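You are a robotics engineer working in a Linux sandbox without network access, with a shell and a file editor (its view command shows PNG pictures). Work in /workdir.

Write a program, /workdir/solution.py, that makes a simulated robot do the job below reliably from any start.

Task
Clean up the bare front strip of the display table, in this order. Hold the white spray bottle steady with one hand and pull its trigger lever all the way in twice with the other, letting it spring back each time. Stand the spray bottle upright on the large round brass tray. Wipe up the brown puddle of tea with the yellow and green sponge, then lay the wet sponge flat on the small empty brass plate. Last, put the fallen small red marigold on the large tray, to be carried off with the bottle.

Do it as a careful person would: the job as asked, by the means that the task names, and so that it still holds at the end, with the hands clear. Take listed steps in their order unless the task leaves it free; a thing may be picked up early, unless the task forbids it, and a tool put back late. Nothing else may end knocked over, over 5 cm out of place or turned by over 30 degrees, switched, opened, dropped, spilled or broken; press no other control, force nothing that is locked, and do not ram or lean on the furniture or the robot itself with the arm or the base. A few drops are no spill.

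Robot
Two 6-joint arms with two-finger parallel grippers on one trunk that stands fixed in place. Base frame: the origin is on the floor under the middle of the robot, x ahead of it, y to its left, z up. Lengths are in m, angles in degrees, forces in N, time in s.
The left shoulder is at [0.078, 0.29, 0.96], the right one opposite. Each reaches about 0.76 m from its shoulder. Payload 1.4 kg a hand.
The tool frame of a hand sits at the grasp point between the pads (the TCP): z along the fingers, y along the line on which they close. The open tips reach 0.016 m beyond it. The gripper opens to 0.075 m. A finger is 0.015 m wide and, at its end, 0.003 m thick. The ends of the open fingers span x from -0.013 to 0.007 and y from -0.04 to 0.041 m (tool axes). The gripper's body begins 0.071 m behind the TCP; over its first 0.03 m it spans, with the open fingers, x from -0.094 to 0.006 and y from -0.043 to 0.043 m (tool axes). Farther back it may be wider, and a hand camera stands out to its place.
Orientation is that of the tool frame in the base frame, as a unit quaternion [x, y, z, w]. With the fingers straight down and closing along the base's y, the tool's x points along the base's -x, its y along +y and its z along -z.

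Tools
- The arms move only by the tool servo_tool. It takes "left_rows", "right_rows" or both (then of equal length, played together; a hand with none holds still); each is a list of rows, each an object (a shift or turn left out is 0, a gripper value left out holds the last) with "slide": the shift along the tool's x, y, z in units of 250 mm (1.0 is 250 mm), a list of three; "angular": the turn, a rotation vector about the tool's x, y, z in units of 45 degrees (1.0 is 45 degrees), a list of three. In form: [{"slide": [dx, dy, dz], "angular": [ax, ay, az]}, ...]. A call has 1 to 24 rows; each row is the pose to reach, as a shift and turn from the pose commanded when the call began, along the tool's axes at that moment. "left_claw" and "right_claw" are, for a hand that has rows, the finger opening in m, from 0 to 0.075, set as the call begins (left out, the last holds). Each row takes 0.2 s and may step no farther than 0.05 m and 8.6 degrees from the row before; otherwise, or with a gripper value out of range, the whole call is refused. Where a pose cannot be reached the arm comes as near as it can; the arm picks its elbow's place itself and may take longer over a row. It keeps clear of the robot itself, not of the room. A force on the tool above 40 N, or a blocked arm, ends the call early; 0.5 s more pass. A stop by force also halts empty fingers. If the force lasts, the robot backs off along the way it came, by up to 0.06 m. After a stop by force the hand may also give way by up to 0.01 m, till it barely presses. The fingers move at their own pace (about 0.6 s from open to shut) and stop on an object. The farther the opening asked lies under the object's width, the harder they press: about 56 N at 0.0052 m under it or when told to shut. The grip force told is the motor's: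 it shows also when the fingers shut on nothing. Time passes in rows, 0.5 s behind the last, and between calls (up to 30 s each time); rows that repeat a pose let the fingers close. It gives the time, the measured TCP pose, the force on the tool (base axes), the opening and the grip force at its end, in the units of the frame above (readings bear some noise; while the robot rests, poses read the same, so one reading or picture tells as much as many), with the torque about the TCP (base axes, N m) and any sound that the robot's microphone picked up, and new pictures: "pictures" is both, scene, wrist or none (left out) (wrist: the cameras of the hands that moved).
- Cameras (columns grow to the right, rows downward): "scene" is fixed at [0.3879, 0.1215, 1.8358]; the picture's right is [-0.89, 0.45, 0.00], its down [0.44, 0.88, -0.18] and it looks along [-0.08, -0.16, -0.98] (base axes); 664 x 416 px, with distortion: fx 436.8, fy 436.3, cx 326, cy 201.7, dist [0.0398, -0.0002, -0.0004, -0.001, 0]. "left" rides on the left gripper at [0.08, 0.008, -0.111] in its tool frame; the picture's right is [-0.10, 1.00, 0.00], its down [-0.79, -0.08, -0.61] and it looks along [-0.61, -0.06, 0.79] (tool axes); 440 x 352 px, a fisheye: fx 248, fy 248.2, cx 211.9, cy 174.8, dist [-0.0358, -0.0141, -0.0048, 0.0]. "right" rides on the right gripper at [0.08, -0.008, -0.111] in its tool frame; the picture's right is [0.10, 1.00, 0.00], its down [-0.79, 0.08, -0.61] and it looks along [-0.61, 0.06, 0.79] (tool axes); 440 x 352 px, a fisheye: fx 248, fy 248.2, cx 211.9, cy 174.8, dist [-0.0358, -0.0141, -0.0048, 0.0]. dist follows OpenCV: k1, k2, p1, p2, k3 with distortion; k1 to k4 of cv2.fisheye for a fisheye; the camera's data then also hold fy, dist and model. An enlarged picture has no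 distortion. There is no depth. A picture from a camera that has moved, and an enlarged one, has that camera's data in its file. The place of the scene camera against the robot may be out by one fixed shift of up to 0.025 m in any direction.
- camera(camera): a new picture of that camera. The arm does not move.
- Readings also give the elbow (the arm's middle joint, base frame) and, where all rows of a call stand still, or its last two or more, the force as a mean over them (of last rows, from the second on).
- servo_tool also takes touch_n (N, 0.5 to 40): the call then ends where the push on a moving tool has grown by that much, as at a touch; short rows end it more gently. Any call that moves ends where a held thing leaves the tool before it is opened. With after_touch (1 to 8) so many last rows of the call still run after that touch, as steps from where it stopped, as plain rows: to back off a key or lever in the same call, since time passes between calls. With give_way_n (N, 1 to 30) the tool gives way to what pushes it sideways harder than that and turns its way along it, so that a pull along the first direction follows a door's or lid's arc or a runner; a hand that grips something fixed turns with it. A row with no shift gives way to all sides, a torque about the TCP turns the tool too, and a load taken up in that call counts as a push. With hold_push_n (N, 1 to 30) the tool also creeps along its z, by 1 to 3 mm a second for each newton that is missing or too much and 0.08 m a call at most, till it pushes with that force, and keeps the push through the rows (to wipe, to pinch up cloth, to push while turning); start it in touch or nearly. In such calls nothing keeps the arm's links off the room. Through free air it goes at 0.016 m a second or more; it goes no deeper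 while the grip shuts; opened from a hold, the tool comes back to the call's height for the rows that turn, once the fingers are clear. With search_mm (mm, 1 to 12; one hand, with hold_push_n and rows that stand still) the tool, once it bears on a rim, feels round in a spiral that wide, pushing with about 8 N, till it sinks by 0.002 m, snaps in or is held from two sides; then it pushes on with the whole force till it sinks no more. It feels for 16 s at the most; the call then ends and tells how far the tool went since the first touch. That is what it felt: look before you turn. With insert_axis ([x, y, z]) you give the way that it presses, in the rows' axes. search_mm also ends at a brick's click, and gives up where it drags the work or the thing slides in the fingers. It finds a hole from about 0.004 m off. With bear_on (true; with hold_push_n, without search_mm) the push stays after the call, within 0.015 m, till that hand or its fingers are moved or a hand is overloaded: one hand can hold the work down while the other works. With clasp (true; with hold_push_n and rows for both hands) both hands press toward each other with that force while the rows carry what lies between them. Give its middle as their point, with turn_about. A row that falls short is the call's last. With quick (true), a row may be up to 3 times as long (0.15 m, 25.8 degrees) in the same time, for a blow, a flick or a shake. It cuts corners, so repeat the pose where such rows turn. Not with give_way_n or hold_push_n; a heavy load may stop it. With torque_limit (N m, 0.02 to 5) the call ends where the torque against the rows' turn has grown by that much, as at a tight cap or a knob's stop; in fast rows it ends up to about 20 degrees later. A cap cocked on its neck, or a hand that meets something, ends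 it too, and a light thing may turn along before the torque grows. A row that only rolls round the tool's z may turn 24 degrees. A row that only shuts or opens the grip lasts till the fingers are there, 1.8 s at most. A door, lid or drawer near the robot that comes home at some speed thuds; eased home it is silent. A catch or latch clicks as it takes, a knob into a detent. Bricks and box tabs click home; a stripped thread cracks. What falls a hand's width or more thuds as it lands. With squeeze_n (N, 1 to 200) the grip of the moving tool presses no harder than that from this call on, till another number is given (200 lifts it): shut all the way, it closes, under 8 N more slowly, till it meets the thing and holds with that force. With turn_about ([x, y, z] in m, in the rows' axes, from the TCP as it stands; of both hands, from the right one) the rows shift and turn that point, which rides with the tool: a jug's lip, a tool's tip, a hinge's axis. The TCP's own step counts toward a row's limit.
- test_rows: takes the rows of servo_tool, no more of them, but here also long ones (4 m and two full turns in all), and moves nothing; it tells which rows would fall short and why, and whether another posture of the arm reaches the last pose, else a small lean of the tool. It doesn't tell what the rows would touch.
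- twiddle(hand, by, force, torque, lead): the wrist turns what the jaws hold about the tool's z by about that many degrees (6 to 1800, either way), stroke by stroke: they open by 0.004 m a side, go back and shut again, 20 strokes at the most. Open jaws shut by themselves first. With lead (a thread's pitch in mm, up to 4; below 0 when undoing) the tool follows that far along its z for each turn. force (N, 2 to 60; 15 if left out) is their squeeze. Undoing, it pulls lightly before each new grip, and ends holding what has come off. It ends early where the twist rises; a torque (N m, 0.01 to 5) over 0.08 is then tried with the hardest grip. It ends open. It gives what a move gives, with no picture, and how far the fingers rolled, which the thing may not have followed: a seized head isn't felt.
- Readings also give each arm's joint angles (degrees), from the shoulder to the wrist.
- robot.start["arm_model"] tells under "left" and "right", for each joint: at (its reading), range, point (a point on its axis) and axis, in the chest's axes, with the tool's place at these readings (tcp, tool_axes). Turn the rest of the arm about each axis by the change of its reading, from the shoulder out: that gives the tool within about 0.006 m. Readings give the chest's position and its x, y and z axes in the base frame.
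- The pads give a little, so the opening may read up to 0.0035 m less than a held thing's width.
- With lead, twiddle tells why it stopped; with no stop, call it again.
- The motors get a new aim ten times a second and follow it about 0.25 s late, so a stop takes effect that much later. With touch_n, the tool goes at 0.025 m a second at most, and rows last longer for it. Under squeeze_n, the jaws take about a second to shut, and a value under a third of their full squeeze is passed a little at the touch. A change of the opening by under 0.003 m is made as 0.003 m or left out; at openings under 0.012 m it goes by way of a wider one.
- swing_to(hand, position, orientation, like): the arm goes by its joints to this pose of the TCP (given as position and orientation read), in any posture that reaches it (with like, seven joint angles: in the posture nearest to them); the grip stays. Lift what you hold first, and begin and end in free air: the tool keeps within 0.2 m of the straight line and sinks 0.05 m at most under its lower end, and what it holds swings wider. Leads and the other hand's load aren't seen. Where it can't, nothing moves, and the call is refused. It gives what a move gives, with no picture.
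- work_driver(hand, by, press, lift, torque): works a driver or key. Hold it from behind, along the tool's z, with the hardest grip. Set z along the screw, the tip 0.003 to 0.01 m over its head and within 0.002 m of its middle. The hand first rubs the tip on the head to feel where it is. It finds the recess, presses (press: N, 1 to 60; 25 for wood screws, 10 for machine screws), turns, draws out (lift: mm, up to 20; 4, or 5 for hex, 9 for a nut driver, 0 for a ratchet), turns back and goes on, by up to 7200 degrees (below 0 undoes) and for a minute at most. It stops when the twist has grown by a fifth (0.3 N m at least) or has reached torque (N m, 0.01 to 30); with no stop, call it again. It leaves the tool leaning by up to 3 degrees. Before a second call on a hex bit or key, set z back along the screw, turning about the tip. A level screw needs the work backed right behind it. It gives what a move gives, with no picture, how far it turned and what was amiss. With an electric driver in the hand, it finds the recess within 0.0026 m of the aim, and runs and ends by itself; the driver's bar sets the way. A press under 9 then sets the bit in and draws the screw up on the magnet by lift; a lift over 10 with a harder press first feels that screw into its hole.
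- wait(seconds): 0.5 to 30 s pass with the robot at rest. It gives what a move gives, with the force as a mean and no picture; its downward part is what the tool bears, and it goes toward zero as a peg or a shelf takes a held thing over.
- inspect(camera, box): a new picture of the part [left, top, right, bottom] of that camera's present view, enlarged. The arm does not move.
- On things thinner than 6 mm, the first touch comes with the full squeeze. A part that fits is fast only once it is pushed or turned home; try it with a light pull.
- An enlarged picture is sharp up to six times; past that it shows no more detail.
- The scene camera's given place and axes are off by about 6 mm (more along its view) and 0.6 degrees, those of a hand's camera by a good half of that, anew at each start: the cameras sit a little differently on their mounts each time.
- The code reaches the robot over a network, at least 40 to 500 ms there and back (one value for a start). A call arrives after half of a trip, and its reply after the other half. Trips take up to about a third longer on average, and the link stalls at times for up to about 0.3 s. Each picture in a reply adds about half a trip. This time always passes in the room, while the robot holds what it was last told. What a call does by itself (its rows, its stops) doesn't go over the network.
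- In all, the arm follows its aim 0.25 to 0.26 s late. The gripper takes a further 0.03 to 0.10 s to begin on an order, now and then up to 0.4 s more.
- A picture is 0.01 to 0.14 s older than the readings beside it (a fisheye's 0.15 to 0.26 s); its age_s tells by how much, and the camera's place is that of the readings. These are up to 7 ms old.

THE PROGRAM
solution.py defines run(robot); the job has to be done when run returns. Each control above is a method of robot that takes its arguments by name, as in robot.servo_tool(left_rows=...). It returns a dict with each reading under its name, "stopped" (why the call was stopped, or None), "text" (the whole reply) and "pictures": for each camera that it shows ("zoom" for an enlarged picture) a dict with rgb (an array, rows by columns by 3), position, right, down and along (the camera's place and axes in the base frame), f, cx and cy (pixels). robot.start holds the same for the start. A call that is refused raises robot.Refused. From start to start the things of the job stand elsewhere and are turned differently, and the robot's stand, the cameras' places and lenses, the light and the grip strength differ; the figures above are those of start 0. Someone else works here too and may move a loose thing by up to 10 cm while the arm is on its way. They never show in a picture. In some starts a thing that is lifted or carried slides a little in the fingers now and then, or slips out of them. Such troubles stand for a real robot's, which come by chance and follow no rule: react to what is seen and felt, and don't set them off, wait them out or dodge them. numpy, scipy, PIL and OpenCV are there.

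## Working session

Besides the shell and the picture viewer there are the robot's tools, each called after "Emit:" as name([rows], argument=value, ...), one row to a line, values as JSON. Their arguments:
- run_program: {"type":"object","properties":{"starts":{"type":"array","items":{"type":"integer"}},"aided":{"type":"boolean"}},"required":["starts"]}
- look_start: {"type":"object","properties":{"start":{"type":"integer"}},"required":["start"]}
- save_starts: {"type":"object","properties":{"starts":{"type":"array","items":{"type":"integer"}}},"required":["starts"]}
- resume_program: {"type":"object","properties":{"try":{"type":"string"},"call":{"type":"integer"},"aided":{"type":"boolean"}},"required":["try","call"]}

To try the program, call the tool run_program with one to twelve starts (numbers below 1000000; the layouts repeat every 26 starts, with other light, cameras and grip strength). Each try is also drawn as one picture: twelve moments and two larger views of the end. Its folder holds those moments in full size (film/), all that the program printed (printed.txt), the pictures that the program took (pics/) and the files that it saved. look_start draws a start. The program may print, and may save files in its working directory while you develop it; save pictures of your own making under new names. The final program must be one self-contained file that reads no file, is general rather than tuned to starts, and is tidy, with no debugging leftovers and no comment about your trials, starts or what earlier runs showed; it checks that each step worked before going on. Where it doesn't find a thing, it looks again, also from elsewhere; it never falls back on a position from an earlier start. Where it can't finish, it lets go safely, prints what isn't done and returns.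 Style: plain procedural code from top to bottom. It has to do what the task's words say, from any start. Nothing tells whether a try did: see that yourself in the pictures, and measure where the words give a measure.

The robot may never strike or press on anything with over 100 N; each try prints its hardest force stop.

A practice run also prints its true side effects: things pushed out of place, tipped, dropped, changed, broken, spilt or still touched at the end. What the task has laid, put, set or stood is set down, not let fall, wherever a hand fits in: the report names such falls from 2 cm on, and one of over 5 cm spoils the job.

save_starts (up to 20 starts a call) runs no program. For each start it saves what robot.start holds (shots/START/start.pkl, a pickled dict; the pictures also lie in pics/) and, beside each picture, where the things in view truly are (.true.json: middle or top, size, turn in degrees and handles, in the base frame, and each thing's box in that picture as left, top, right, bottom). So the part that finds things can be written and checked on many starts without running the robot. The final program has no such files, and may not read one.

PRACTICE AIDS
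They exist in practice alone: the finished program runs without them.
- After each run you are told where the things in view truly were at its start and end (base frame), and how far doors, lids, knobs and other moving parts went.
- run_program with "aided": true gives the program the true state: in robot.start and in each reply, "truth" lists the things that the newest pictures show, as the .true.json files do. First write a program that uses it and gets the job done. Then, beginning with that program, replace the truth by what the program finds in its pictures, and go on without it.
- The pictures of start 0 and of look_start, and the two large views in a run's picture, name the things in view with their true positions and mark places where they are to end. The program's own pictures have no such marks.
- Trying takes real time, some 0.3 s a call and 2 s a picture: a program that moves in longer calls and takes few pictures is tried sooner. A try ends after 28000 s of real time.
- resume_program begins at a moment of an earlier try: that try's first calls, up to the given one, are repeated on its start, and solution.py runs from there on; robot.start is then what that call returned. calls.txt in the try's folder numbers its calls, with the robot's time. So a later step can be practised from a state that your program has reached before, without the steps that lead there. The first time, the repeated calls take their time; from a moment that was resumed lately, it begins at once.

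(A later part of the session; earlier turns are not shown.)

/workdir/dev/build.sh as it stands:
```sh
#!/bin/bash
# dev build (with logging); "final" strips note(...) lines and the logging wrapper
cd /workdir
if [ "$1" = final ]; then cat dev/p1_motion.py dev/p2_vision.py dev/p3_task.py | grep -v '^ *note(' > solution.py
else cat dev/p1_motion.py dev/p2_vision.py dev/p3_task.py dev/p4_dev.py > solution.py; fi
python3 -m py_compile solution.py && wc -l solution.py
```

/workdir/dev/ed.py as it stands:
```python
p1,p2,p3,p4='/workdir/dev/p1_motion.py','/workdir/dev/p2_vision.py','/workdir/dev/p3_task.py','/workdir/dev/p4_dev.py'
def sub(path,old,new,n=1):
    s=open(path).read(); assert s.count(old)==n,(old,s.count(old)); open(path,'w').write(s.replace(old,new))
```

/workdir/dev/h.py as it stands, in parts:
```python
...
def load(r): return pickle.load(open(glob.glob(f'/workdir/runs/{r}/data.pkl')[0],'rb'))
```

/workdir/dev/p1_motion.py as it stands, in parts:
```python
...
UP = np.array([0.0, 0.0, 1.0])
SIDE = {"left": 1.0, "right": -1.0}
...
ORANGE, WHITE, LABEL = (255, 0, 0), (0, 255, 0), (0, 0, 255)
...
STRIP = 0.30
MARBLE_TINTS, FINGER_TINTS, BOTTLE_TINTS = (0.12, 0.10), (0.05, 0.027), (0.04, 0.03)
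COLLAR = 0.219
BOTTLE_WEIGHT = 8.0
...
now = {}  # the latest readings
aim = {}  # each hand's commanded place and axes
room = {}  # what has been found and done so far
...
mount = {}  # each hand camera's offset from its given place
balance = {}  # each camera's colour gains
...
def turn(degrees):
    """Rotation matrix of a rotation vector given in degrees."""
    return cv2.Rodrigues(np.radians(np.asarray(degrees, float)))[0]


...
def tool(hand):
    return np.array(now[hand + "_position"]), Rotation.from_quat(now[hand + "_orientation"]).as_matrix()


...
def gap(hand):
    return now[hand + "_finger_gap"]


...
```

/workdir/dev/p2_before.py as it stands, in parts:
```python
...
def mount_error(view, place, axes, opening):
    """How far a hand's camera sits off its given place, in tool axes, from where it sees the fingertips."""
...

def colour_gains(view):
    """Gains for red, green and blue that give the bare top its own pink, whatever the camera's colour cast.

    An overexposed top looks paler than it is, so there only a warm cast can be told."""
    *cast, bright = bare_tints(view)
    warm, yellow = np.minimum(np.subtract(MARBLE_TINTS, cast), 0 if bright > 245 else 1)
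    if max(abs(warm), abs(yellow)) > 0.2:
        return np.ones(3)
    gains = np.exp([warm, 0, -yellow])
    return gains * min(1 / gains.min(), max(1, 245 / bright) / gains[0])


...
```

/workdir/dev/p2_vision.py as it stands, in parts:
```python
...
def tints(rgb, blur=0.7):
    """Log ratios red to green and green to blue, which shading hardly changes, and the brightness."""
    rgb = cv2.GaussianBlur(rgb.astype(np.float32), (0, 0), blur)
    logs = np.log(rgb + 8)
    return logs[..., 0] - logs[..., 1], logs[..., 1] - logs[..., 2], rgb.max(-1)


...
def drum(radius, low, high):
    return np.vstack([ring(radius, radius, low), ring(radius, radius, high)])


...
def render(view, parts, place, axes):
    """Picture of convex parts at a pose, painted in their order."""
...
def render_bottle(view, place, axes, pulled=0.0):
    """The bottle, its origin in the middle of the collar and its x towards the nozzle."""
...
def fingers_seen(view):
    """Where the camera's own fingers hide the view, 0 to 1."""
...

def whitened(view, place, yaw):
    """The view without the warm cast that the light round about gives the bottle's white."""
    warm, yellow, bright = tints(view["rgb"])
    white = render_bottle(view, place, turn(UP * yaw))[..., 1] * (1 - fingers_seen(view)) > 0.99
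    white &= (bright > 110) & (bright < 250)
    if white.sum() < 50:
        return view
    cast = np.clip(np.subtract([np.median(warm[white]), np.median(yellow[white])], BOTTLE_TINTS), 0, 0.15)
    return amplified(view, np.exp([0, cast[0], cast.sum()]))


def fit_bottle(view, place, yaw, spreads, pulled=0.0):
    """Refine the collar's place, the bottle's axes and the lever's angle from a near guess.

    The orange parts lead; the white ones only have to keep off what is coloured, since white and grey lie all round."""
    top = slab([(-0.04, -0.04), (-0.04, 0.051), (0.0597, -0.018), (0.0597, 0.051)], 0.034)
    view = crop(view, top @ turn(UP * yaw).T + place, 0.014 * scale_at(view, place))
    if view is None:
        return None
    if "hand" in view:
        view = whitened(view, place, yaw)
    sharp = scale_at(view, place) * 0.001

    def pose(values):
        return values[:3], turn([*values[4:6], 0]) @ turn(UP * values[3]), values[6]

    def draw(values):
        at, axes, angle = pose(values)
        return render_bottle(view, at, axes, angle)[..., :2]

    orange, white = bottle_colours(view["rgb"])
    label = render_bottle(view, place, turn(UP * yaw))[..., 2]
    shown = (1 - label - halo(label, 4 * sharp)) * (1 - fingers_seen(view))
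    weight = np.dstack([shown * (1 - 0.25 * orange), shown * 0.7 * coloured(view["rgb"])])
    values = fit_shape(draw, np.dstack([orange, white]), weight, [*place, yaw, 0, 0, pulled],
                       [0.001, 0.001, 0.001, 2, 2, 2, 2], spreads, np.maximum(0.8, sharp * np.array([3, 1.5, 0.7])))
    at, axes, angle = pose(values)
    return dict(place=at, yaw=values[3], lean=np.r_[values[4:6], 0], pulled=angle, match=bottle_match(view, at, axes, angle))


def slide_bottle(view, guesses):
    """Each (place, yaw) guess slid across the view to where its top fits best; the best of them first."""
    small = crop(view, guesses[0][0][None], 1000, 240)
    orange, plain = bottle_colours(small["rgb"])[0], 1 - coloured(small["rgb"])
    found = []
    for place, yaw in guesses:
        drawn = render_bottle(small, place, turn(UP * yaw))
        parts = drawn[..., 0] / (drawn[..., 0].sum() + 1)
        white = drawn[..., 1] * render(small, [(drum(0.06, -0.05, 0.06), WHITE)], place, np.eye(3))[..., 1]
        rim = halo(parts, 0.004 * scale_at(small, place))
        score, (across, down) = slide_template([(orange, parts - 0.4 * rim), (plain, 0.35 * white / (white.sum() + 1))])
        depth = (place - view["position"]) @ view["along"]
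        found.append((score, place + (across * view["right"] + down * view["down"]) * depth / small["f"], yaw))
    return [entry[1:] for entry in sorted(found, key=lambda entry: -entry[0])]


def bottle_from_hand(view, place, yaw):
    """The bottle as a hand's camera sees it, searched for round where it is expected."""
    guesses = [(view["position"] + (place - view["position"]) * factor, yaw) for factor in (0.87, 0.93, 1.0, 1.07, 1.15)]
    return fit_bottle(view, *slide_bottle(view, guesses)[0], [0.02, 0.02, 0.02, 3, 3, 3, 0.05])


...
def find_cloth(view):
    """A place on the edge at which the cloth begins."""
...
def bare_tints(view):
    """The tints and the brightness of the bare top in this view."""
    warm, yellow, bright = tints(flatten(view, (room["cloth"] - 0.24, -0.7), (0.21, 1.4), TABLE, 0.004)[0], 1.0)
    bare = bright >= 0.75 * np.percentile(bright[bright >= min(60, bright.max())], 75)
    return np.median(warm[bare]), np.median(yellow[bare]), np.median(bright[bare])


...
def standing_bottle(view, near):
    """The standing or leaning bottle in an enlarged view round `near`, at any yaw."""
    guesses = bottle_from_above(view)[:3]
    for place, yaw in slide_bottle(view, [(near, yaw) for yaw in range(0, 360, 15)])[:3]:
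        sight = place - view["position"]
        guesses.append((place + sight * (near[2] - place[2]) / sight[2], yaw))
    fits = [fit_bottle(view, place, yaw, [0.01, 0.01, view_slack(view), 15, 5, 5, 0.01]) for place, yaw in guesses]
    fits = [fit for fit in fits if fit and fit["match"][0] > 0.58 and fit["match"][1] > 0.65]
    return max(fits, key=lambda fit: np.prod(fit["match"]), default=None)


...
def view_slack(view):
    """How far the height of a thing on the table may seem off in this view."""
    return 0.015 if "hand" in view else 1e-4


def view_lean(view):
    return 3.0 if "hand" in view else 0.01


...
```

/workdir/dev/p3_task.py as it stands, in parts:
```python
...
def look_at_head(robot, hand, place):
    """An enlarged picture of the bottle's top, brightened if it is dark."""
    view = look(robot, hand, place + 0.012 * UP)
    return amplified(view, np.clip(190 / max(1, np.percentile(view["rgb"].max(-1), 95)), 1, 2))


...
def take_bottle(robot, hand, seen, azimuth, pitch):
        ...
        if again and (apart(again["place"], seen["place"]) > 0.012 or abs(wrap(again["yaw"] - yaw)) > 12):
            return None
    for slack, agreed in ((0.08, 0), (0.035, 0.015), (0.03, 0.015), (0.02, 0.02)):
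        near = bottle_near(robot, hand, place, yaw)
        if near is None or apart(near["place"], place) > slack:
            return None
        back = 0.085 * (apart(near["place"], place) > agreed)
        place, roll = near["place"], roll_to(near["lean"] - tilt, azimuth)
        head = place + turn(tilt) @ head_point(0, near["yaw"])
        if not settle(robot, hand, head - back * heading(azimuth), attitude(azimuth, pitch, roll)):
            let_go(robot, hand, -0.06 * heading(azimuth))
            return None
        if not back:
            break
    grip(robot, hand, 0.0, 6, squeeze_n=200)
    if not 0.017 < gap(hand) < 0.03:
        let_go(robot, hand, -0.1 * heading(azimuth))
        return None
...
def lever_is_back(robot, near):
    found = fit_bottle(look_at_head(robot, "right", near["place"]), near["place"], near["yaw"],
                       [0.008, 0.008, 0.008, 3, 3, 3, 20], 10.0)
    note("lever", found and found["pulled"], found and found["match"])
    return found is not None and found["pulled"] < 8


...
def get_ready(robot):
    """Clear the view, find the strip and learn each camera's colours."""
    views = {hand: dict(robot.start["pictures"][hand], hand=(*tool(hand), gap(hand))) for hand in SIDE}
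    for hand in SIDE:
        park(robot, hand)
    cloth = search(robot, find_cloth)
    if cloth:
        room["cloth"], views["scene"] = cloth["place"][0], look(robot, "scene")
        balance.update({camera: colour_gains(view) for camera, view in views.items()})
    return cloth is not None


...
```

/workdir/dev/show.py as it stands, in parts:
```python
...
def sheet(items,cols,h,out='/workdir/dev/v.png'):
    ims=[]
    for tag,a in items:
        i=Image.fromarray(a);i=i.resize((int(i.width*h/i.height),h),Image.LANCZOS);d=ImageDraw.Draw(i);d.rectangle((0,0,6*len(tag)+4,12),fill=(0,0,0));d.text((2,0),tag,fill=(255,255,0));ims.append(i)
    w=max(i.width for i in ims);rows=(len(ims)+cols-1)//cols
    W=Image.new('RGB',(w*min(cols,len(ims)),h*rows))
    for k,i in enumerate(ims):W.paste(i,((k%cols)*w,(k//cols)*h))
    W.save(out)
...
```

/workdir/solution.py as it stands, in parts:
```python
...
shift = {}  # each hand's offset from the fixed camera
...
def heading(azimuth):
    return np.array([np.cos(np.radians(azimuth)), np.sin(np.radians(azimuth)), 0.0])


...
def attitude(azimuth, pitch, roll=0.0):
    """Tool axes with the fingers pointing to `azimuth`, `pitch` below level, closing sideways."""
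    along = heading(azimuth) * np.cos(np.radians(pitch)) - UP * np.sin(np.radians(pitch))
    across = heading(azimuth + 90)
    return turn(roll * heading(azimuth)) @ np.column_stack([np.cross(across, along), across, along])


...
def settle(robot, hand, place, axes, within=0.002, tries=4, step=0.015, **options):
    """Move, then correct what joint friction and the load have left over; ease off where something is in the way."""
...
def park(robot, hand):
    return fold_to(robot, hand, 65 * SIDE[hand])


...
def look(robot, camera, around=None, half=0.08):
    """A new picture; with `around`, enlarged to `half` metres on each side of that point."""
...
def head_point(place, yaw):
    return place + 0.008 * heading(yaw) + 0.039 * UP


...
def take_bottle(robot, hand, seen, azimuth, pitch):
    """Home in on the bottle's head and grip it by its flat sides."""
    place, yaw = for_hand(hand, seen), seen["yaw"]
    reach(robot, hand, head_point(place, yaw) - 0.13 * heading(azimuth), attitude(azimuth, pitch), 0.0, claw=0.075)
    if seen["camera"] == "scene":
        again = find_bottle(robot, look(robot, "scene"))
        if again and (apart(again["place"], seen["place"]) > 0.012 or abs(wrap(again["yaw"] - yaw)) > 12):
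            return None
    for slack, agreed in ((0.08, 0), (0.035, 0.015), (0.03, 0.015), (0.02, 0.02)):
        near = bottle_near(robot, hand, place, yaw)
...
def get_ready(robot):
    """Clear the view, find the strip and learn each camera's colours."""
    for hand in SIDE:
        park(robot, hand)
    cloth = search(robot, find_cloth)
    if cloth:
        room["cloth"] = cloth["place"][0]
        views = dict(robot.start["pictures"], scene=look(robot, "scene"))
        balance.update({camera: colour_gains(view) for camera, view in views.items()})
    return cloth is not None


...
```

View /workdir/dev/v.png

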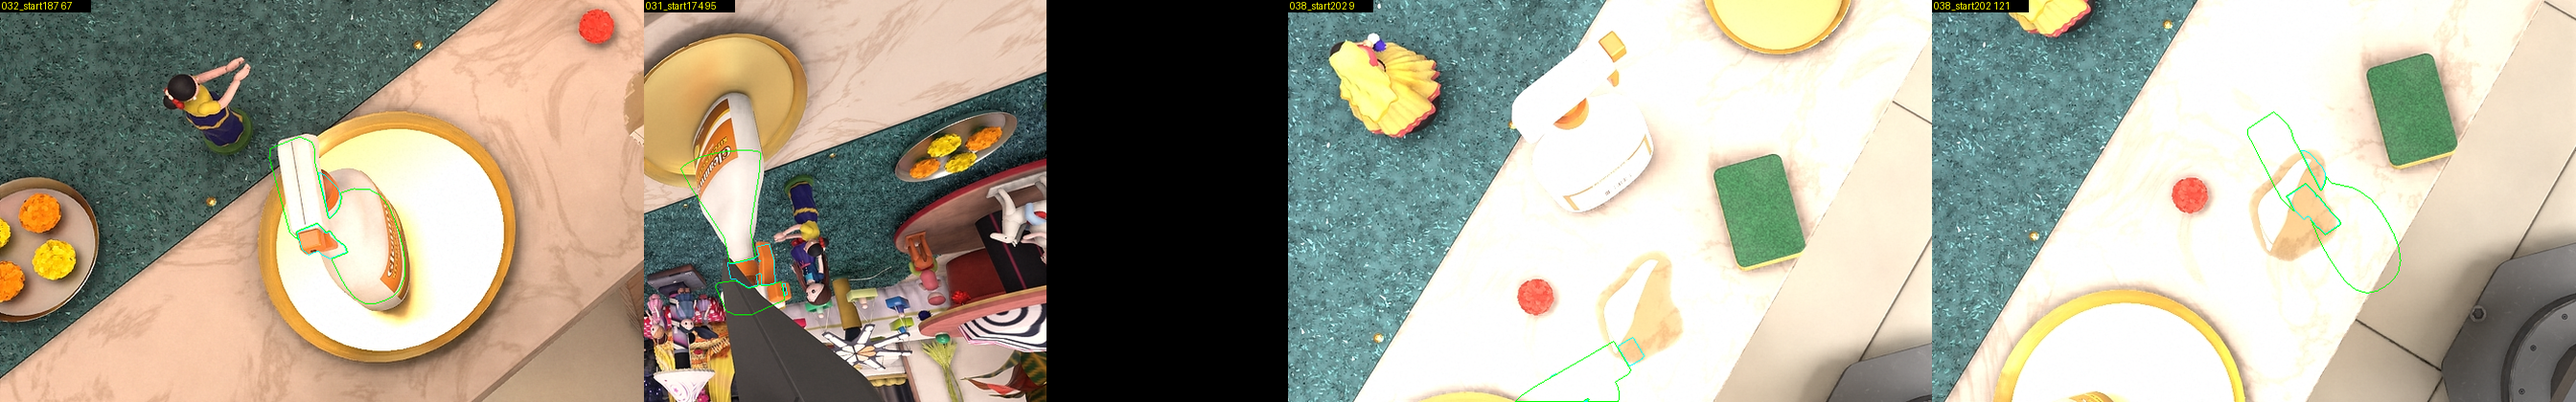

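```bash
cd /workdir && cat > /tmp/e.py <<'EOF'
exec(open('/workdir/dev/ed.py').read())
sub(p2, '''    fits = [fit_bottle(view, place, yaw, [0.01, 0.01, view_slack(view), 15, 5, 5, 0.01]) for place, yaw in guesses]
    fits = [fit for fit in fits if fit and fit["match"][0] > 0.58 and fit["match"][1] > 0.65]
    return max(fits, key=lambda fit: np.prod(fit["match"]), default=None)
''', '''    for lean, needed in ((5, 0.78), (view_lean(view), 0.58)):
        fits = [fit_bottle(view, *guess, [0.01, 0.01, view_slack(view), 15, lean, lean, 0.01]) for guess in guesses]
        fits = [fit for fit in fits if fit and fit["match"][0] > needed and fit["match"][1] > 0.65]
        if fits:
            return max(fits, key=lambda fit: np.prod(fit["match"]))
    return None
''')
sub(p2, '''    """The standing or leaning bottle in an enlarged view round `near`, at any yaw."""''', '''    """The bottle in an enlarged view round `near`, at any yaw; only a clear match is believed to lean."""''')
sub(p2, '''    if "hand" in view:
        view = whitened(view, place, yaw)
    sharp''', '''    sharp''')
sub(p2, '''    white = render_bottle(view, place, turn(UP * yaw))[..., 1] * (1 - fingers_seen(view)) > 0.99
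    white &= (bright > 110) & (bright < 250)
''', '''    white = white_top(view, place, yaw) * (1 - fingers_seen(view)) > 0.99
    white &= (bright > 110) & (bright < 250)
''')
sub(p2, '''def whitened(view, place, yaw):''', '''def white_top(view, place, yaw):
    """Where the bottle's white head and neck show, 0 to 1."""
    top = render(view, [(drum(0.06, -0.05, 0.06), WHITE)], place, np.eye(3))
    return (render_bottle(view, place, turn(UP * yaw)) * top)[..., 1]


def whitened(view, place, yaw):''')
sub(p2, '''        drawn = render_bottle(small, place, turn(UP * yaw))
        parts = drawn[..., 0] / (drawn[..., 0].sum() + 1)
        white = drawn[..., 1] * render(small, [(drum(0.06, -0.05, 0.06), WHITE)], place, np.eye(3))[..., 1]
''', '''        drawn, white = render_bottle(small, place, turn(UP * yaw))[..., 0], white_top(small, place, yaw)
        parts = drawn / (drawn.sum() + 1)
''')
sub(p2, '''    return fit_bottle(view, *slide_bottle(view, guesses)[0], [0.02, 0.02, 0.02, 3, 3, 3, 0.05])
''', '''    guess = slide_bottle(view, guesses)[0]
    return fit_bottle(whitened(view, *guess), *guess, [0.02, 0.02, 0.02, 3, 3, 3, 0.05])
''')
sub(p3, '''    found = fit_bottle(look_at_head(robot, "right", near["place"]), near["place"], near["yaw"],
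                       [0.008, 0.008, 0.008, 3, 3, 3, 20], 10.0)
''', '''    view = whitened(look_at_head(robot, "right", near["place"]), near["place"], near["yaw"])
    found = fit_bottle(view, near["place"], near["yaw"], [0.008, 0.008, 0.008, 3, 3, 3, 20], 10.0)
''')
EOF
python3 /tmp/e.py; time python3 dev/t35.py '03[0-9]'; time python3 dev/t53.py 4
```

```text
133 106 [[0.68 0.69 0.79 0.86 0.91]
 [0.78 0.85 0.9  0.96 0.99]
 [0.   0.01 0.07 0.42 6.05]
 [1.12 1.21 1.41 1.74 3.01]
 [0.   0.   0.34 1.08 6.18]]
wrong [('031174', '95', 'left', np.float64(0.11537713546273168), np.float64(0.009052562795599201), np.float64(-104.02187364001875), (np.float32(0.64436775), np.float32(0.8469385)), 2.2345864819999974, np.float64(18.739619523600314))]
missed [('032187', '67', 'scene', np.float64(0.02)), ('032187', '69', 'scene', np.float64(0.1)), ('032187', '71', 'scene', np.float64(0.09)), ('038202', '9', 'scene', np.float64(0.08)), ('039202', '9', 'scene', np.float64(0.08))]
leaning [('031174', '22', 'left', np.float64(3.1)), ('032187', '82', 'left', np.float64(6.2)), ('038202', '61', 'left', np.float64(5.3)), ('039202', '60', 'left', np.float64(3.9))]
130
old
[[-10.64  -1.47  -0.01   1.13  25.35]
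 [  0.     0.03   0.09   0.51   2.28]
 [  0.36   2.3    5.86   8.79  13.58]
 [  0.8    0.84   0.88   0.92   0.95]
 [  0.31   0.5    0.66   0.9    0.98]]
new
[[-10.84  -1.51   0.07   1.88  25.35]
 [  0.     0.04   0.17   0.61   2.28]
 [  0.08   2.01   5.56   8.69  12.58]
 [  0.8    0.85   0.88   0.92   0.95]
 [  0.53   0.61   0.7    0.95   0.98]]
old warm
[[ -8.34  -1.68   8.5   61.57 114.65]
 [  0.14   0.53   1.69   7.39  37.22]
 [  0.39   4.8    9.28  17.    25.53]
 [  0.65   0.71   0.78   0.85   0.88]
 [  0.     0.     0.03   0.2    0.4 ]]
new warm
[[-11.86  -1.58  -0.07   1.72  34.11]
 [  0.     0.05   0.18   0.6   17.99]
 [  0.1    2.04   5.75   8.98  12.58]
 [  0.72   0.84   0.88   0.92   0.94]
 [  0.52   0.59   0.68   0.93   0.97]]
('022_start116', 14, 'left') [25.35  2.28  6.27  0.86  0.96] [25.35  2.28  6.27  0.86  0.96]
('022_start120', 13, 'left') [-4.36  2.18 13.58  0.81  0.44] [-0.12  0.57 12.58  0.85  0.71]
('026_start141', 14, 'left') [-1.48  0.58  7.12  0.82  0.77] [4.09 0.66 7.61 0.83 0.94]
('029_start150', 39, 'left') [-3.34  0.33 11.37  0.84  0.63] [ 2.24  0.7  10.7   0.88  0.8 ]
real	2m28.168s
user	4m14.199s
sys	0m4.621s

real	1m22.072s
user	2m33.042s
sys	0m2.077s
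```

```bash
cd /workdir && cat > /tmp/e.py <<'EOF'
exec(open('/workdir/dev/ed.py').read())
sub(p2, '''        fits = [fit for fit in fits if fit and fit["match"][0] > needed and fit["match"][1] > 0.65]
''', '''        fits = [fit for fit in fits
                if fit and fit["match"][0] > needed and fit["match"][1] > 0.65 and np.linalg.norm(fit["lean"]) < 15]
''')
EOF
python3 /tmp/e.py; cat > dev/t56.py <<'EOF'
exec(open('/workdir/dev/h.py').read())
R=[];items=[]
for p in sorted(glob.glob('/workdir/shots/*/start.pkl')):
    s=int(p.split('/')[-2]);S=pickle.load(open(p,'rb'));v=S['pictures']['scene']
    room['cloth']=find_cloth(v)['place'][0]
    b=bare_tints(v);w,y,br=tints(v['rgb'],1.0)
    m=0
    for h in SIDE:
        m=m+render(v,[(drum(0.025,-0.17,-0.09)+[-0.03,0,0],WHITE)],np.array(S[h+'_position']),Rotation.from_quat(S[h+'_orientation']).as_matrix())[...,1]
    m=(m>0.99);n=m.sum();g=m&(br>45)&(br<170)
    R.append((s,*b,n,g.sum(),*[np.median(t[g]) if g.any() else 0 for t in (w,y,br)]))
    if s<8:
        im=v['rgb'].copy();im[m&~ndimage.binary_erosion(m)]=(0,255,0);items.append((str(s),im))
R=np.array(R);np.set_printoptions(precision=3)
print(np.percentile(R[:,1:],[0,2,10,50,90,98,100],axis=0))
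ok=(R[:,3]<240)&(R[:,5]>100);print(ok.sum(),len(R))
for a,b in((1,6),(2,7)):
    k=np.polyfit(R[ok,b],R[ok,a],1);print(k,np.mean(R[ok,a]-R[ok,b]),np.std(R[ok,a]-R[ok,b]),np.abs(R[ok,a]-R[ok,b]-np.mean(R[ok,a]-R[ok,b])).max())
print(R[~ok])
sheet(items,4,260)
EOF
python3 dev/t56.py
```

```text
[[   0.001    0.009  145.467  804.     145.      -0.114   -0.104   56.448]
 [   0.038    0.032  171.418  901.6    578.6     -0.04    -0.075   59.203]
 [   0.086    0.057  185.498 1073.     891.      -0.006   -0.035   63.671]
 [   0.122    0.098  211.593 1971.    1709.       0.032    0.009   72.509]
 [   0.154    0.134  229.333 4226.    3742.       0.074    0.053  103.543]
 [   0.177    0.155  242.031 4779.8   4352.       0.089    0.077  123.085]
 [   0.194    0.181  254.61  5201.    4788.       0.106    0.106  135.225]]
136 141
[0.758 0.099] 0.09149682872435626 0.01550907570811004 0.03976190440795001
[0.811 0.091] 0.08907296289415921 0.011289489343756027 0.04229666818590726
[[ 202.       0.001    0.035  254.61  1591.    1208.       0.028    0.017  103.543]
 [ 238.       0.138    0.129  241.54  2116.    2038.       0.074    0.053   71.496]
 [ 281.       0.11     0.088  243.994 1506.    1506.       0.02    -0.007   96.699]
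 [ 283.       0.134    0.064  244.858 1884.    1085.       0.053   -0.02    89.205]
 [  31.       0.156    0.115  240.209  921.     921.       0.048    0.018  135.225]]
```

View /workdir/dev/v.png

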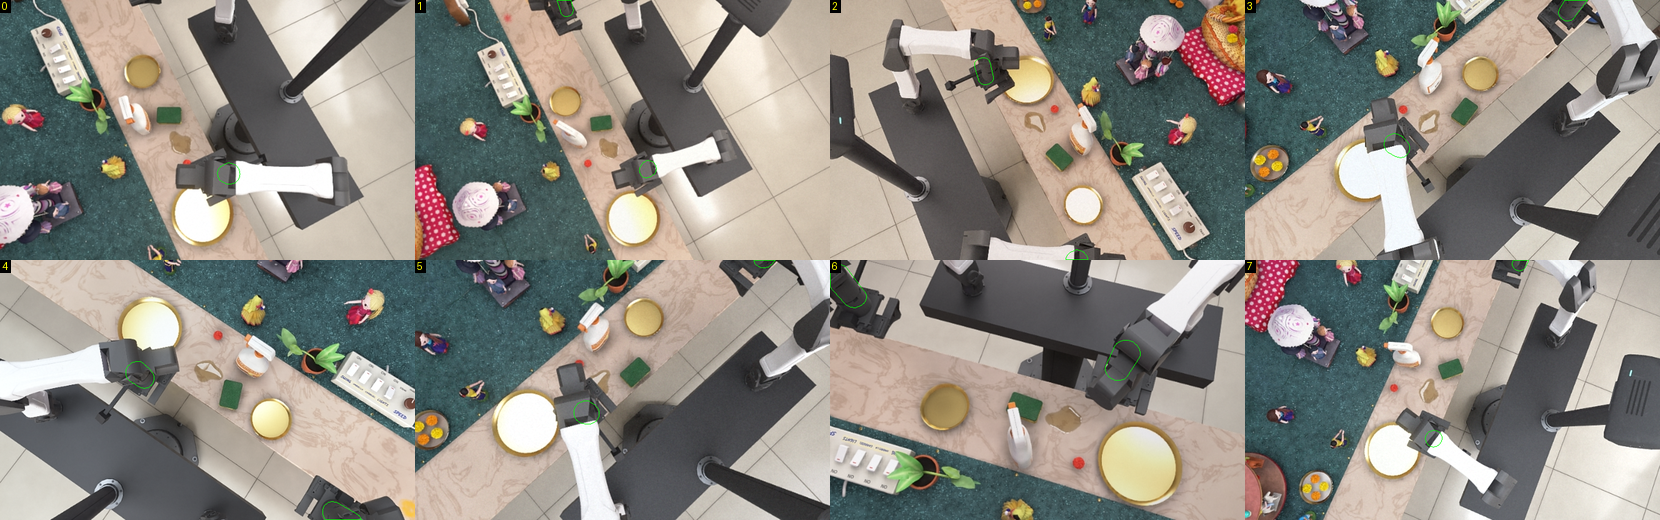

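```bash
cd /workdir && cat > /tmp/e.py <<'EOF'
exec(open('/workdir/dev/ed.py').read())
sub(p1, '''MARBLE_TINTS, FINGER_TINTS, BOTTLE_TINTS = (0.12, 0.10), (0.05, 0.027), (0.04, 0.03)
''', '''MARBLE_TINTS, GREY_TINTS, WHITE_TINTS = (0.12, 0.10), (0.04, 0.02), (0.04, 0.03)
''')
sub(p2, 'BOTTLE_TINTS', 'WHITE_TINTS')
sub(p2, '''def colour_gains(view):
    """Gains for red, green and blue that give a hand's fingers their own grey, or else the bare top its own pink.

    An overexposed top looks paler than it is, so there only a warm cast can be told."""
    *cast, bright = bare_tints(view)
    warm, yellow = np.minimum(np.subtract(MARBLE_TINTS, cast), 0 if bright > 245 else 1)
    if "hand" in view:
        fingers = ndimage.binary_erosion(fingers_seen(view) > 0.99, iterations=3)
        warm, yellow = np.subtract(FINGER_TINTS, [np.median(tint[fingers]) for tint in tints(view["rgb"], 1.5)[:2]])
''', '''def grey_tints(view, camera):
    """The tints that a camera gives the robot's grey: its own hand's fingers, or else the two wrists."""
    if camera in SIDE:
        parts = fingers_seen(dict(view, hand=(*tool(camera), gap(camera))))
    else:
        wrist = [(drum(0.025, -0.17, -0.09) - [0.03, 0, 0], WHITE)]
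        parts = sum(render(view, wrist, *tool(hand))[..., 1] for hand in SIDE)
    warm, yellow, bright = tints(view["rgb"], 1.5)
    grey = (parts > 0.99) & (bright > 45) & (bright < 170)
    return (np.median(warm[grey]), np.median(yellow[grey])) if grey.sum() > 100 else GREY_TINTS


def colour_gains(view, grey):
    """Gains for red, green and blue that give the bare top its own pink, whatever the camera's colour cast.

    An overexposed top looks paler than it is; there the robot's `grey` tells how much too warm the camera is."""
    *cast, bright = bare_tints(view)
    warm, yellow = np.subtract(MARBLE_TINTS, cast) if bright < 245 else np.minimum(np.subtract(GREY_TINTS, grey), 0)
''')
sub(p3, '''    views = {hand: dict(robot.start["pictures"][hand], hand=(*tool(hand), gap(hand))) for hand in SIDE}
''', '''    greys = {camera: grey_tints(view, camera) for camera, view in robot.start["pictures"].items()}
''')
sub(p3, '''        room["cloth"], views["scene"] = cloth["place"][0], look(robot, "scene")
        balance.update({camera: colour_gains(view) for camera, view in views.items()})
''', '''        room["cloth"] = cloth["place"][0]
        views = dict(robot.start["pictures"], scene=look(robot, "scene"))
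        balance.update({camera: colour_gains(view, greys[camera]) for camera, view in views.items()})
''')
EOF
python3 /tmp/e.py; cat > dev/t57.py <<'EOF'
exec(open('/workdir/dev/h.py').read())
OLD={};exec(open('/workdir/dev/p1_motion.py').read()+open('/workdir/dev/p2_before.py').read(),OLD)
n=0
for p in sorted(glob.glob('/workdir/shots/*/start.pkl')):
    s=int(p.split('/')[-2]);S=pickle.load(open(p,'rb'));now.update(S)
    OLD['room']['cloth']=room['cloth']=find_cloth(S['pictures']['scene'])['place'][0]
    for c,v in S['pictures'].items():
        g=grey_tints(v,c);a,b=colour_gains(v,g),OLD['colour_gains'](v)
        n+=g is GREY_TINTS
        if np.abs(a-b).max()>0.035: print(s,c,np.array(g),b,a)
print('no grey',n)
EOF
python3 dev/t57.py; cat > dev/p5_resume.py <<'EOF'


logged_run = run


def run(robot):
    S = pickle.load(open("/workdir/shots/1009/start.pkl", "rb"))
    robot.start.setdefault("arm_model", S["arm_model"])
    robot.start["pictures"] = S["pictures"]
    real = dict(robot.start)
    global get_ready

    def get_ready(robot):
        now.update(S)
        for hand in SIDE:
            mount[hand] = mount_error(S["pictures"][hand], *tool(hand), gap(hand))
        room["cloth"] = find_cloth(S["pictures"]["scene"])["place"][0]
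        balance.update({c: colour_gains(v, grey_tints(v, c)) for c, v in S["pictures"].items()})
        now.update(real)
        now.update(robot.wait(seconds=0.5))
        for hand in SIDE:
            aim[hand] = tool(hand)
        room["pulls"] = 2
        return True
    global do_sponge, do_marigold
    do_sponge = do_marigold = lambda robot: True
    logged_run(robot)
EOF
dev/build.sh; python3 - <<'EOF'
import pickle
S=pickle.load(open('/workdir/shots/1009/start.pkl','rb'));print(list(S))
EOF
cp shots/1009/start.pkl /tmp/s1009.pkl; cat dev/p5_resume.py >> solution.py
```

```text
1 left [0.09 0.04] [1.   1.01 1.03] [1.   1.05 1.07]
1009 left [0.17 0.13] [1.   1.   1.06] [1.   1.14 1.26]
241 left [0.07 0.04] [1.   1.   1.01] [1.   1.03 1.05]
261 left [0.08 0.09] [1.   1.   1.07] [1.   1.04 1.12]
269 right [0.08 0.05] [1.   1.   1.01] [1.   1.04 1.07]
269 left [0.07 0.06] [1.   1.   1.03] [1.   1.03 1.07]
290 right [0.06 0.05] [1. 1. 1.] [1.   1.02 1.05]
295 right [0.07 0.04] [1.   1.   1.01] [1.   1.03 1.06]
30 left [0.14 0.08] [1.   1.07 1.13] [1.   1.11 1.18]
4 left [0.07 0.05] [1.   1.   1.01] [1.   1.03 1.06]
no grey 0
1468 solution.py
['stopped', 'text', 'time_s', 'left_position', 'left_orientation', 'left_contact_force', 'left_moment', 'left_finger_gap', 'left_grip_force', 'left_joint angles', 'left_elbow', 'right_position', 'right_orientation', 'right_contact_force', 'right_moment', 'right_finger_gap', 'right_grip_force', 'right_joint angles', 'right_elbow', 'chest position', 'chest axes', 'pictures', 'arm_model']
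```

Emit:
resume_program(try="040_start1009", call=75, aided=true)

```text
start 1009: the program crashed; ended at 112 s after 0 calls; force stops 0; side effects: sponge was laid on the spill, not wiped over it; picture: runs/043_start1009/film.png
truly, at the start (base frame, m): spray bottle middle [0.601, -0.006, 0.885], turned 102.0 degrees; spray bottle trigger middle [0.608, -0.041, 0.975], turned to -0.0 degrees (shut 0.0, open 20.0); large brass tray middle [0.462, 0.255, 0.76], turned -94.0 degrees; sponge middle [0.41, -0.266, 0.766]; empty brass plate middle [0.569, -0.297, 0.758], turned 103.0 degrees; red marigold middle [0.561, 0.101, 0.762], turned -81.0 degrees
truly, at the end (base frame, m): spray bottle middle [0.492, 0.219, 0.895], turned 143.0 degrees; spray bottle trigger middle [0.508, 0.209, 0.99], turned to -0.0 degrees (shut 0.0, open 20.0); large brass tray middle [0.462, 0.255, 0.76], turned -94.0 degrees; sponge middle [0.41, -0.266, 0.766]; empty brass plate middle [0.569, -0.297, 0.758], turned 103.0 degrees; red marigold middle [0.561, 0.101, 0.762], turned -81.0 degrees
truly, parts that move: spray bottle trigger turns from 0 (shut) to 20 (open) degrees: -0 at the start, -0 to 20 on the way, -0 at the end; rose-frocked doll rider turns from -70 (shut) to 70 (open) degrees: -0 at the start, -0 to -0 on the way, -0 at the end; swing switch turns from 0 (shut) to 24 (open) degrees: -0 at the start, -0 to -0 on the way, -0 at the end; umbrella switch turns from 0 (shut) to 24 (open) degrees: -0 at the start, -0 to -0 on the way, -0 at the end; carousel pompon turns from -70 (shut) to 70 (open) degrees: 0 at the start, 0 to 0 on the way, 0 at the end
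Traceback (most recent call last):
  File "solution.py", line 1495, in run
    logged_run(robot)
    ~~~~~~~~~~^^^^^^^
  File "solution.py", line 1465, in run
    plain_run(ROBOT[0])
    ~~~~~~~~~^^^^^^^^^^
  File "solution.py", line 1373, in run
    mount[hand] = mount_error(robot.start["pictures"][hand], *tool(hand), gap(hand))
                  ~~~~~~~~~~~^^^^^^^^^^^^^^^^^^^^^^^^^^^^^^^^^^^^^^^^^^^^^^^^^^^^^^^
  File "solution.py", line 260, in mount_error
    window = cv2.resize(view["rgb"][row - 25:row + 45, column - 35:column + 35], None, fx=3, fy=3,
cv2.error: OpenCV(4.12.0) /io/opencv/modules/imgproc/src/resize.cpp:4208: error: (-215:Assertion failed) !ssize.empty() in function 'resize'
```

```bash
cd /workdir && cat > /tmp/e.py <<'EOF'
exec(open('/workdir/dev/ed.py').read())
sub(p3, '''    for hand in SIDE:
        aim[hand], shift[hand] = tool(hand), np.zeros(3)
        mount[hand] = mount_error(robot.start["pictures"][hand], *tool(hand), gap(hand))
''', '''    for hand in SIDE:
        aim[hand], shift[hand] = tool(hand), np.zeros(3)
''')
sub(p3, '''    for hand in SIDE:
        park(robot, hand)
    cloth =''', '''    mount.update({hand: mount_error(robot.start["pictures"][hand], *tool(hand), gap(hand)) for hand in SIDE})
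    for hand in SIDE:
        park(robot, hand)
    cloth =''')
sub(p3, '''"""Clear the view, find the strip and learn each camera's colours."""''', '''"""Clear the view, find the strip and learn each camera's colours and seat."""''')
EOF
python3 /tmp/e.py; dev/build.sh; cat dev/p5_resume.py >> solution.py
```

```text
1468 solution.py
```

Emit:
resume_program(try="040_start1009", call=75, aided=true)

```text
start 1009: the program ran to its end; ended at 161 s after 40 calls; force stops 0; side effects: sponge was laid on the spill, not wiped over it; picture: runs/044_start1009/film.png
truly, at the start (base frame, m): spray bottle middle [0.601, -0.006, 0.885], turned 102.0 degrees; spray bottle trigger middle [0.608, -0.041, 0.975], turned to -0.0 degrees (shut 0.0, open 20.0); large brass tray middle [0.462, 0.255, 0.76], turned -94.0 degrees; sponge middle [0.41, -0.266, 0.766]; empty brass plate middle [0.569, -0.297, 0.758], turned 103.0 degrees; red marigold middle [0.561, 0.101, 0.762], turned -81.0 degrees
truly, at the end (base frame, m): spray bottle middle [0.496, 0.235, 0.889], turned 146.0 degrees; spray bottle trigger middle [0.526, 0.214, 0.979], turned to -0.0 degrees (shut 0.0, open 20.0); large brass tray middle [0.462, 0.255, 0.76], turned -94.0 degrees; sponge middle [0.41, -0.266, 0.766]; empty brass plate middle [0.569, -0.297, 0.758], turned 103.0 degrees; red marigold middle [0.561, 0.101, 0.762], turned -81.0 degrees
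truly, parts that move: spray bottle trigger turns from 0 (shut) to 20 (open) degrees: -0 at the start, -0 to -0 on the way, -0 at the end
Not done, or not seen to be done: wiping up the tea
```

```bash
cd /workdir && r=$(ls -d runs/*_start1009 | tail -1); echo $r; cut -c1-210 $r/log.txt | head -70
```

```text
runs/044_start1009
1 get_ready<run
2 look<search camera scene T:spray [0.492, 0.219, 0.895] y143.0 t11 z0.751 trig -0.0
3 look<find_bottle camera scene T:spray [0.492, 0.219, 0.895] y143.0 t11 z0.751 trig -0.0
   # candidate {place=[0.4713 0.2537 0.969 ] yaw=324.2 lean=[-7.  -8.8] match=(0.8988 0.9794)}
   # search <lambda> scene {place=[0.4713 0.2537 0.969 ] yaw=324.2 lean=[-7.  -8.8] match=(0.8988 0.9794)}
5 look<search camera scene T:spray [0.492, 0.219, 0.895] y143.0 t11 z0.751 trig -0.0
   # search find_tray scene {place=[0.452  0.274  0.7701] yaw=1.63e-05 lean=[ 0. -0.] match=0.7294}
   # foot reach 0.08082
   # plan (left -35.8 25)
6 fold_to<reach l n17 at [0.3742 0.3297 1.0123] err [1.9 4.6 4.3] sag [2 5 4] az -35.4 p 24.9 r 0.6 F [-0.2, 0.3, 0.9] gap 0.075 0.1
7 look<take_bottle camera scene T:spray [0.492, 0.219, 0.895] y143.0 t11 z0.751 trig -0.0
8 look<find_bottle camera scene T:spray [0.492, 0.219, 0.895] y143.0 t11 z0.751 trig -0.0
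   # candidate {place=[0.4714 0.2537 0.969 ] yaw=324.2 lean=[-7.  -8.8] match=(0.9015 0.9795)}
10 look<look_at_head camera left T:spray [0.492, 0.219, 0.895] y143.0 t11 z0.751 trig -0.0
   # bottle_near left {place=[0.4907 0.2195 0.9679] yaw=322.4 lean=[-5.3 -5.3] match=(0.8662 0.9599)}
12 settle<take_bottle l n6 at [0.4185 0.267  1.0019] err [-4.  -2.5 -5.8] sag [-2  2 -2] az -36.5 p 25.5 r -1.1 F [-4.1, -0.4, -2.1] gap 0.075 0.0
13 settle<take_bottle l n1 at [0.4238 0.2689 1.0097] err [ 1.7 -0.2  2. ] sag [0 2 0] az -35.6 p 24.8 r -0.4 F [-4.2, -0.5, -1.9] gap 0.075 0.1
14 settle<take_bottle l n1 at [0.4243 0.2702 1.0099] err [2.2 1.  2.1] sag [2 3 3] az -35.5 p 24.7 r -0.4 F [0.8, 0.2, 2.2] gap 0.075 0.0
15 settle<take_bottle l n1 at [0.4236 0.2696 1.0089] err [1.5 0.4 1.2] sag [4 4 4] az -35.7 p 24.6 r -0.5 F [2.7, 2.1, 2.1] gap 0.075 0.0
16 look<look_at_head camera left T:spray [0.492, 0.219, 0.895] y143.0 t11 z0.751 trig -0.0
   # bottle_near left {place=[0.4942 0.2204 0.9687] yaw=322.4 lean=[-5.  -4.3] match=(0.8569 0.9755)}
18 settle<take_bottle l n6 at [0.4895 0.2196 1.0036] err [-5.2 -0.9 -5.6] sag [-1  3 -1] az -36.1 p 25.7 r -1.3 F [-5.5, 0.8, -0.6] gap 0.075 0.1
19 settle<take_bottle l n1 at [0.4953 0.2205 1.0102] err [0.8 0.2 1.7] sag [-1  3  1] az -35.8 p 24.7 r -1.0 F [-5.4, 1.1, -2.1] gap 0.075 0.0
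20 grip<take_bottle l n6 at [0.4965 0.2209 1.0115] err [1.2 0.4 1.3] sag [1 3 2] az -35.7 p 24.7 r -0.7 F [-4.3, 0.9, 0.1] gap 0.024 57.6
   # shift left [ 0.0187 -0.0282  0.    ]
21 note<take_bottle camera scene T:spray [0.492, 0.22, 0.895] y144.0 t11 z0.751 trig -0.0
22 lead_bottle<spin_bottle l n13 at [0.5023 0.2292 1.0112] err [ 3.7  1.5 -2.2] sag [4 5 0] az -9.8 p 25.3 r -0.2 F [5.3, -0.2, 3.9] gap 0.024 57.2
23 note<lead_bottle camera scene T:spray [0.497, 0.228, 0.894] y170.0 t10 z0.752 trig -0.0
24 look<carry_to_tray camera scene T:spray [0.497, 0.228, 0.894] y170.0 t10 z0.752 trig -0.0
   # goal [0.4758 0.2533 0.977 ] -33.8
25 lead_bottle<carry_to_tray l n13 at [0.4828 0.251  1.0551] err [-20.2   2.2 -55.1] sag [-16   6 -55] az -33.6 p 24.4 r -0.2 F [-8.1, -2.5, -12.1] gap 0.024 56.8
26 note<lead_bottle camera scene T:spray [0.477, 0.249, 0.936] y147.0 t10 z0.793 trig -0.0
27 look<carry_to_tray camera scene T:spray [0.476, 0.25, 0.936] y147.0 t10 z0.792 trig -0.0
   # tray again {place=[0.4525 0.2699 0.77  ] yaw=-3.669e-05 lean=[0. 0.] match=0.7498}
28 lead_bottle<carry_to_tray l n20 at [0.4842 0.252  1.011 ] err [36.3 -2.2 48.1] sag [ 2  3 -2] az -33.5 p 25.3 r -0.6 F [-0.2, -1.3, -1.9] gap 0.024 57.1
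29 note<lead_bottle camera scene T:spray [0.478, 0.25, 0.895] y146.0 t10 z0.752 trig -0.0
   # release [ 0.4766  0.059  -0.0045] [0.4773 0.2586 0.7531]
30 grip<let_go l n5 at [0.4842 0.2516 1.0109] err [ 0.  -0.4 -0.1] sag [ 2  3 -2] az -33.5 p 25.3 r -0.6 F [0.0, -0.1, 0.2] gap 0.075 0.1
31 let_go<release_bottle l n6 at [0.3961 0.3135 1.0165] err [3.9 1.6 5. ] sag [5 4 4] az -33.4 p 24.8 r -0.6 F [2.8, 0.2, 1.6] gap 0.075 0.2
32 fold_to<park l n15 at [0.1478 0.4894 1.0671] err [-0.9 -0.9 -2.9] sag [-1 -1 -3] az 64.6 p 60.5 r 0.3 F [2.2, -1.9, 0.0] gap 0.075 0.1
33 look<search camera scene T:spray [0.496, 0.235, 0.889] y146.0 t0 z0.754 trig -0.0
34 look<find_bottle camera scene T:spray [0.496, 0.235, 0.889] y146.0 t0 z0.754 trig -0.0
   # candidate {place=[0.4868 0.2568 0.969 ] yaw=327.1 lean=[ 0.3 -1. ] match=(0.8814 0.9806)}
   # search <lambda> scene {place=[0.4868 0.2568 0.969 ] yaw=327.1 lean=[ 0.3 -1. ] match=(0.8814 0.9806)}
36 look<search camera scene T:spray [0.496, 0.235, 0.889] y146.0 t0 z0.754 trig -0.0
   # search find_tray scene {place=[0.4523 0.2718 0.7701] yaw=1.058e-06 lean=[ 0. -0.] match=0.7871}
   # foot reach 0.09053
37 look<search camera scene T:spray [0.496, 0.235, 0.889] y146.0 t0 z0.754 trig -0.0
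38 look<find_bottle camera scene T:spray [0.496, 0.235, 0.889] y146.0 t0 z0.754 trig -0.0
   # candidate {place=[0.4868 0.2568 0.969 ] yaw=327.2 lean=[ 0.4 -1. ] match=(0.8811 0.9809)}
   # search <lambda> scene {place=[0.4868 0.2568 0.969 ] yaw=327.2 lean=[ 0.4 -1. ] match=(0.8811 0.9809)}
40 look<search camera scene T:spray [0.496, 0.235, 0.889] y146.0 t0 z0.754 trig -0.0
   # search find_tray scene {place=[0.4523 0.2718 0.7701] yaw=9.769e-06 lean=[ 0. -0.] match=0.7872}
   # foot reach 0.09052
```

```bash
cd /workdir && cat > /tmp/e.py <<'EOF'
exec(open('/workdir/dev/ed.py').read())
sub(p3, '''        head = place + turn(tilt) @ head_point(0, near["yaw"])
        if not settle(robot, hand, head - back * heading(azimuth), attitude(azimuth, pitch, roll)):''', '''        head, axes = place + turn(tilt) @ head_point(0, near["yaw"]), turn(tilt) @ attitude(azimuth, pitch, roll)
        if not settle(robot, hand, head - back * heading(azimuth), axes):''')
sub(p3, '''"""Home in on the bottle's head and grip it by its flat sides."""''', '''"""Home in on the bottle's head and grip it by its flat sides, the hand leaning as the bottle does."""''')
EOF
python3 /tmp/e.py; dev/build.sh; cat dev/p5_resume.py >> solution.py
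```

```text
1468 solution.py
```

Emit:
resume_program(try="040_start1009", call=75, aided=true)

```text
start 1009: the program ran to its end; ended at 162 s after 41 calls; force stops 0; side effects: sponge was laid on the spill, not wiped over it; picture: runs/045_start1009/film.png
truly, at the start (base frame, m): spray bottle middle [0.601, -0.006, 0.885], turned 102.0 degrees; spray bottle trigger middle [0.608, -0.041, 0.975], turned to -0.0 degrees (shut 0.0, open 20.0); large brass tray middle [0.462, 0.255, 0.76], turned -94.0 degrees; sponge middle [0.41, -0.266, 0.766]; empty brass plate middle [0.569, -0.297, 0.758], turned 103.0 degrees; red marigold middle [0.561, 0.101, 0.762], turned -81.0 degrees
truly, at the end (base frame, m): spray bottle middle [0.454, 0.252, 0.889], turned 146.0 degrees; spray bottle trigger middle [0.484, 0.231, 0.979], turned to -0.0 degrees (shut 0.0, open 20.0); large brass tray middle [0.462, 0.255, 0.76], turned -94.0 degrees; sponge middle [0.41, -0.266, 0.766]; empty brass plate middle [0.569, -0.297, 0.758], turned 103.0 degrees; red marigold middle [0.561, 0.101, 0.762], turned -81.0 degrees
truly, parts that move: spray bottle trigger turns from 0 (shut) to 20 (open) degrees: -0 at the start, -0 to -0 on the way, -0 at the end
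Not done, or not seen to be done: wiping up the tea
```

```bash
cd /workdir && r=$(ls -d runs/*_start1009 | tail -1); echo $r; cut -c1-190 $r/log.txt | grep -A40 "grip<take" | head -24; dev/build.sh
```

```text
runs/045_start1009
21 grip<take_bottle l n6 at [0.4939 0.2229 1.0132] err [ 0.1 -0.4  0.1] sag [3 4 7] az -36.0 p 13.3 r -0.8 F [-2.2, 0.3, 0.3] gap 0.024 56.8
   # shift left [ 0.0161 -0.0262  0.    ]
22 note<take_bottle camera scene T:spray [0.492, 0.22, 0.895] y143.0 t11 z0.751 trig -0.0
23 lead_bottle<spin_bottle l n14 at [0.4966 0.2281 1.0075] err [ -1.5  -1.9 -12.8] sag [ 1  2 -6] az -10.2 p 26.0 r -0.7 F [5.9, -2.0, -1.5] gap 0.0237 56.8
24 note<lead_bottle camera scene T:spray [0.474, 0.227, 0.89] y170.0 t2 z0.753 trig -0.0
25 look<carry_to_tray camera scene T:spray [0.474, 0.227, 0.89] y170.0 t2 z0.753 trig -0.0
   # goal [0.4732 0.2481 0.9787] -34.83
26 lead_bottle<carry_to_tray l n13 at [0.4817 0.2453 1.0592] err [-17.1   3.9 -46.8] sag [-14   6 -53] az -34.7 p 23.6 r 0.3 F [-4.0, -1.3, -8.4] gap 0.0237 57.2
27 note<lead_bottle camera scene T:spray [0.465, 0.252, 0.94] y145.0 t2 z0.803 trig -0.0
28 look<carry_to_tray camera scene T:spray [0.465, 0.252, 0.94] y145.0 t2 z0.803 trig -0.0
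   # tray again {place=[0.453  0.2695 0.77  ] yaw=-2.588e-05 lean=[-0.  0.] match=0.7566}
29 lead_bottle<carry_to_tray l n20 at [0.4787 0.2467 1.007 ] err [30.5 -1.7 40.3] sag [-1  3 -8] az -34.5 p 26.1 r -1.0 F [-3.9, -0.6, -4.2] gap 0.0237 57.2
30 note<lead_bottle camera scene T:spray [0.457, 0.255, 0.89] y146.0 t2 z0.753 trig -0.0
   # release [ 0.3371  1.1388 -0.0165] [0.467  0.2527 0.7492]
31 grip<let_go l n5 at [0.4786 0.2466 1.0067] err [-0.1 -0.1 -0.3] sag [-1  3 -8] az -34.6 p 26.2 r -1.1 F [-0.1, 0.2, -0.2] gap 0.075 0.0
32 let_go<release_bottle l n6 at [0.3948 0.3083 1.0174] err [ 7.  -0.3  8.4] sag [6 2 3] az -34.7 p 24.8 r -0.0 F [3.4, 0.3, 0.6] gap 0.075 0.0
33 fold_to<park l n15 at [0.1453 0.4903 1.0689] err [-3.4 -0.  -1.1] sag [-3  0 -1] az 64.7 p 60.5 r 0.2 F [-0.9, -1.0, -5.2] gap 0.075 0.0
34 look<search camera scene T:spray [0.454, 0.252, 0.889] y146.0 t0 z0.754 trig -0.0
35 look<find_bottle camera scene T:spray [0.454, 0.252, 0.889] y146.0 t0 z0.754 trig -0.0
   # candidate {place=[0.4438 0.2747 0.969 ] yaw=326.9 lean=[ 0.5 -0.8] match=(0.8397 0.9643)}
   # search <lambda> scene {place=[0.4438 0.2747 0.969 ] yaw=326.9 lean=[ 0.5 -0.8] match=(0.8397 0.9643)}
37 look<search camera scene T:spray [0.454, 0.252, 0.889] y146.0 t0 z0.754 trig -0.0
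   # search find_tray scene {place=[0.4537 0.2722 0.7701] yaw=-5.052e-06 lean=[ 0. -0.] match=0.7785}
   # foot reach 0.06288
1468 solution.py
```

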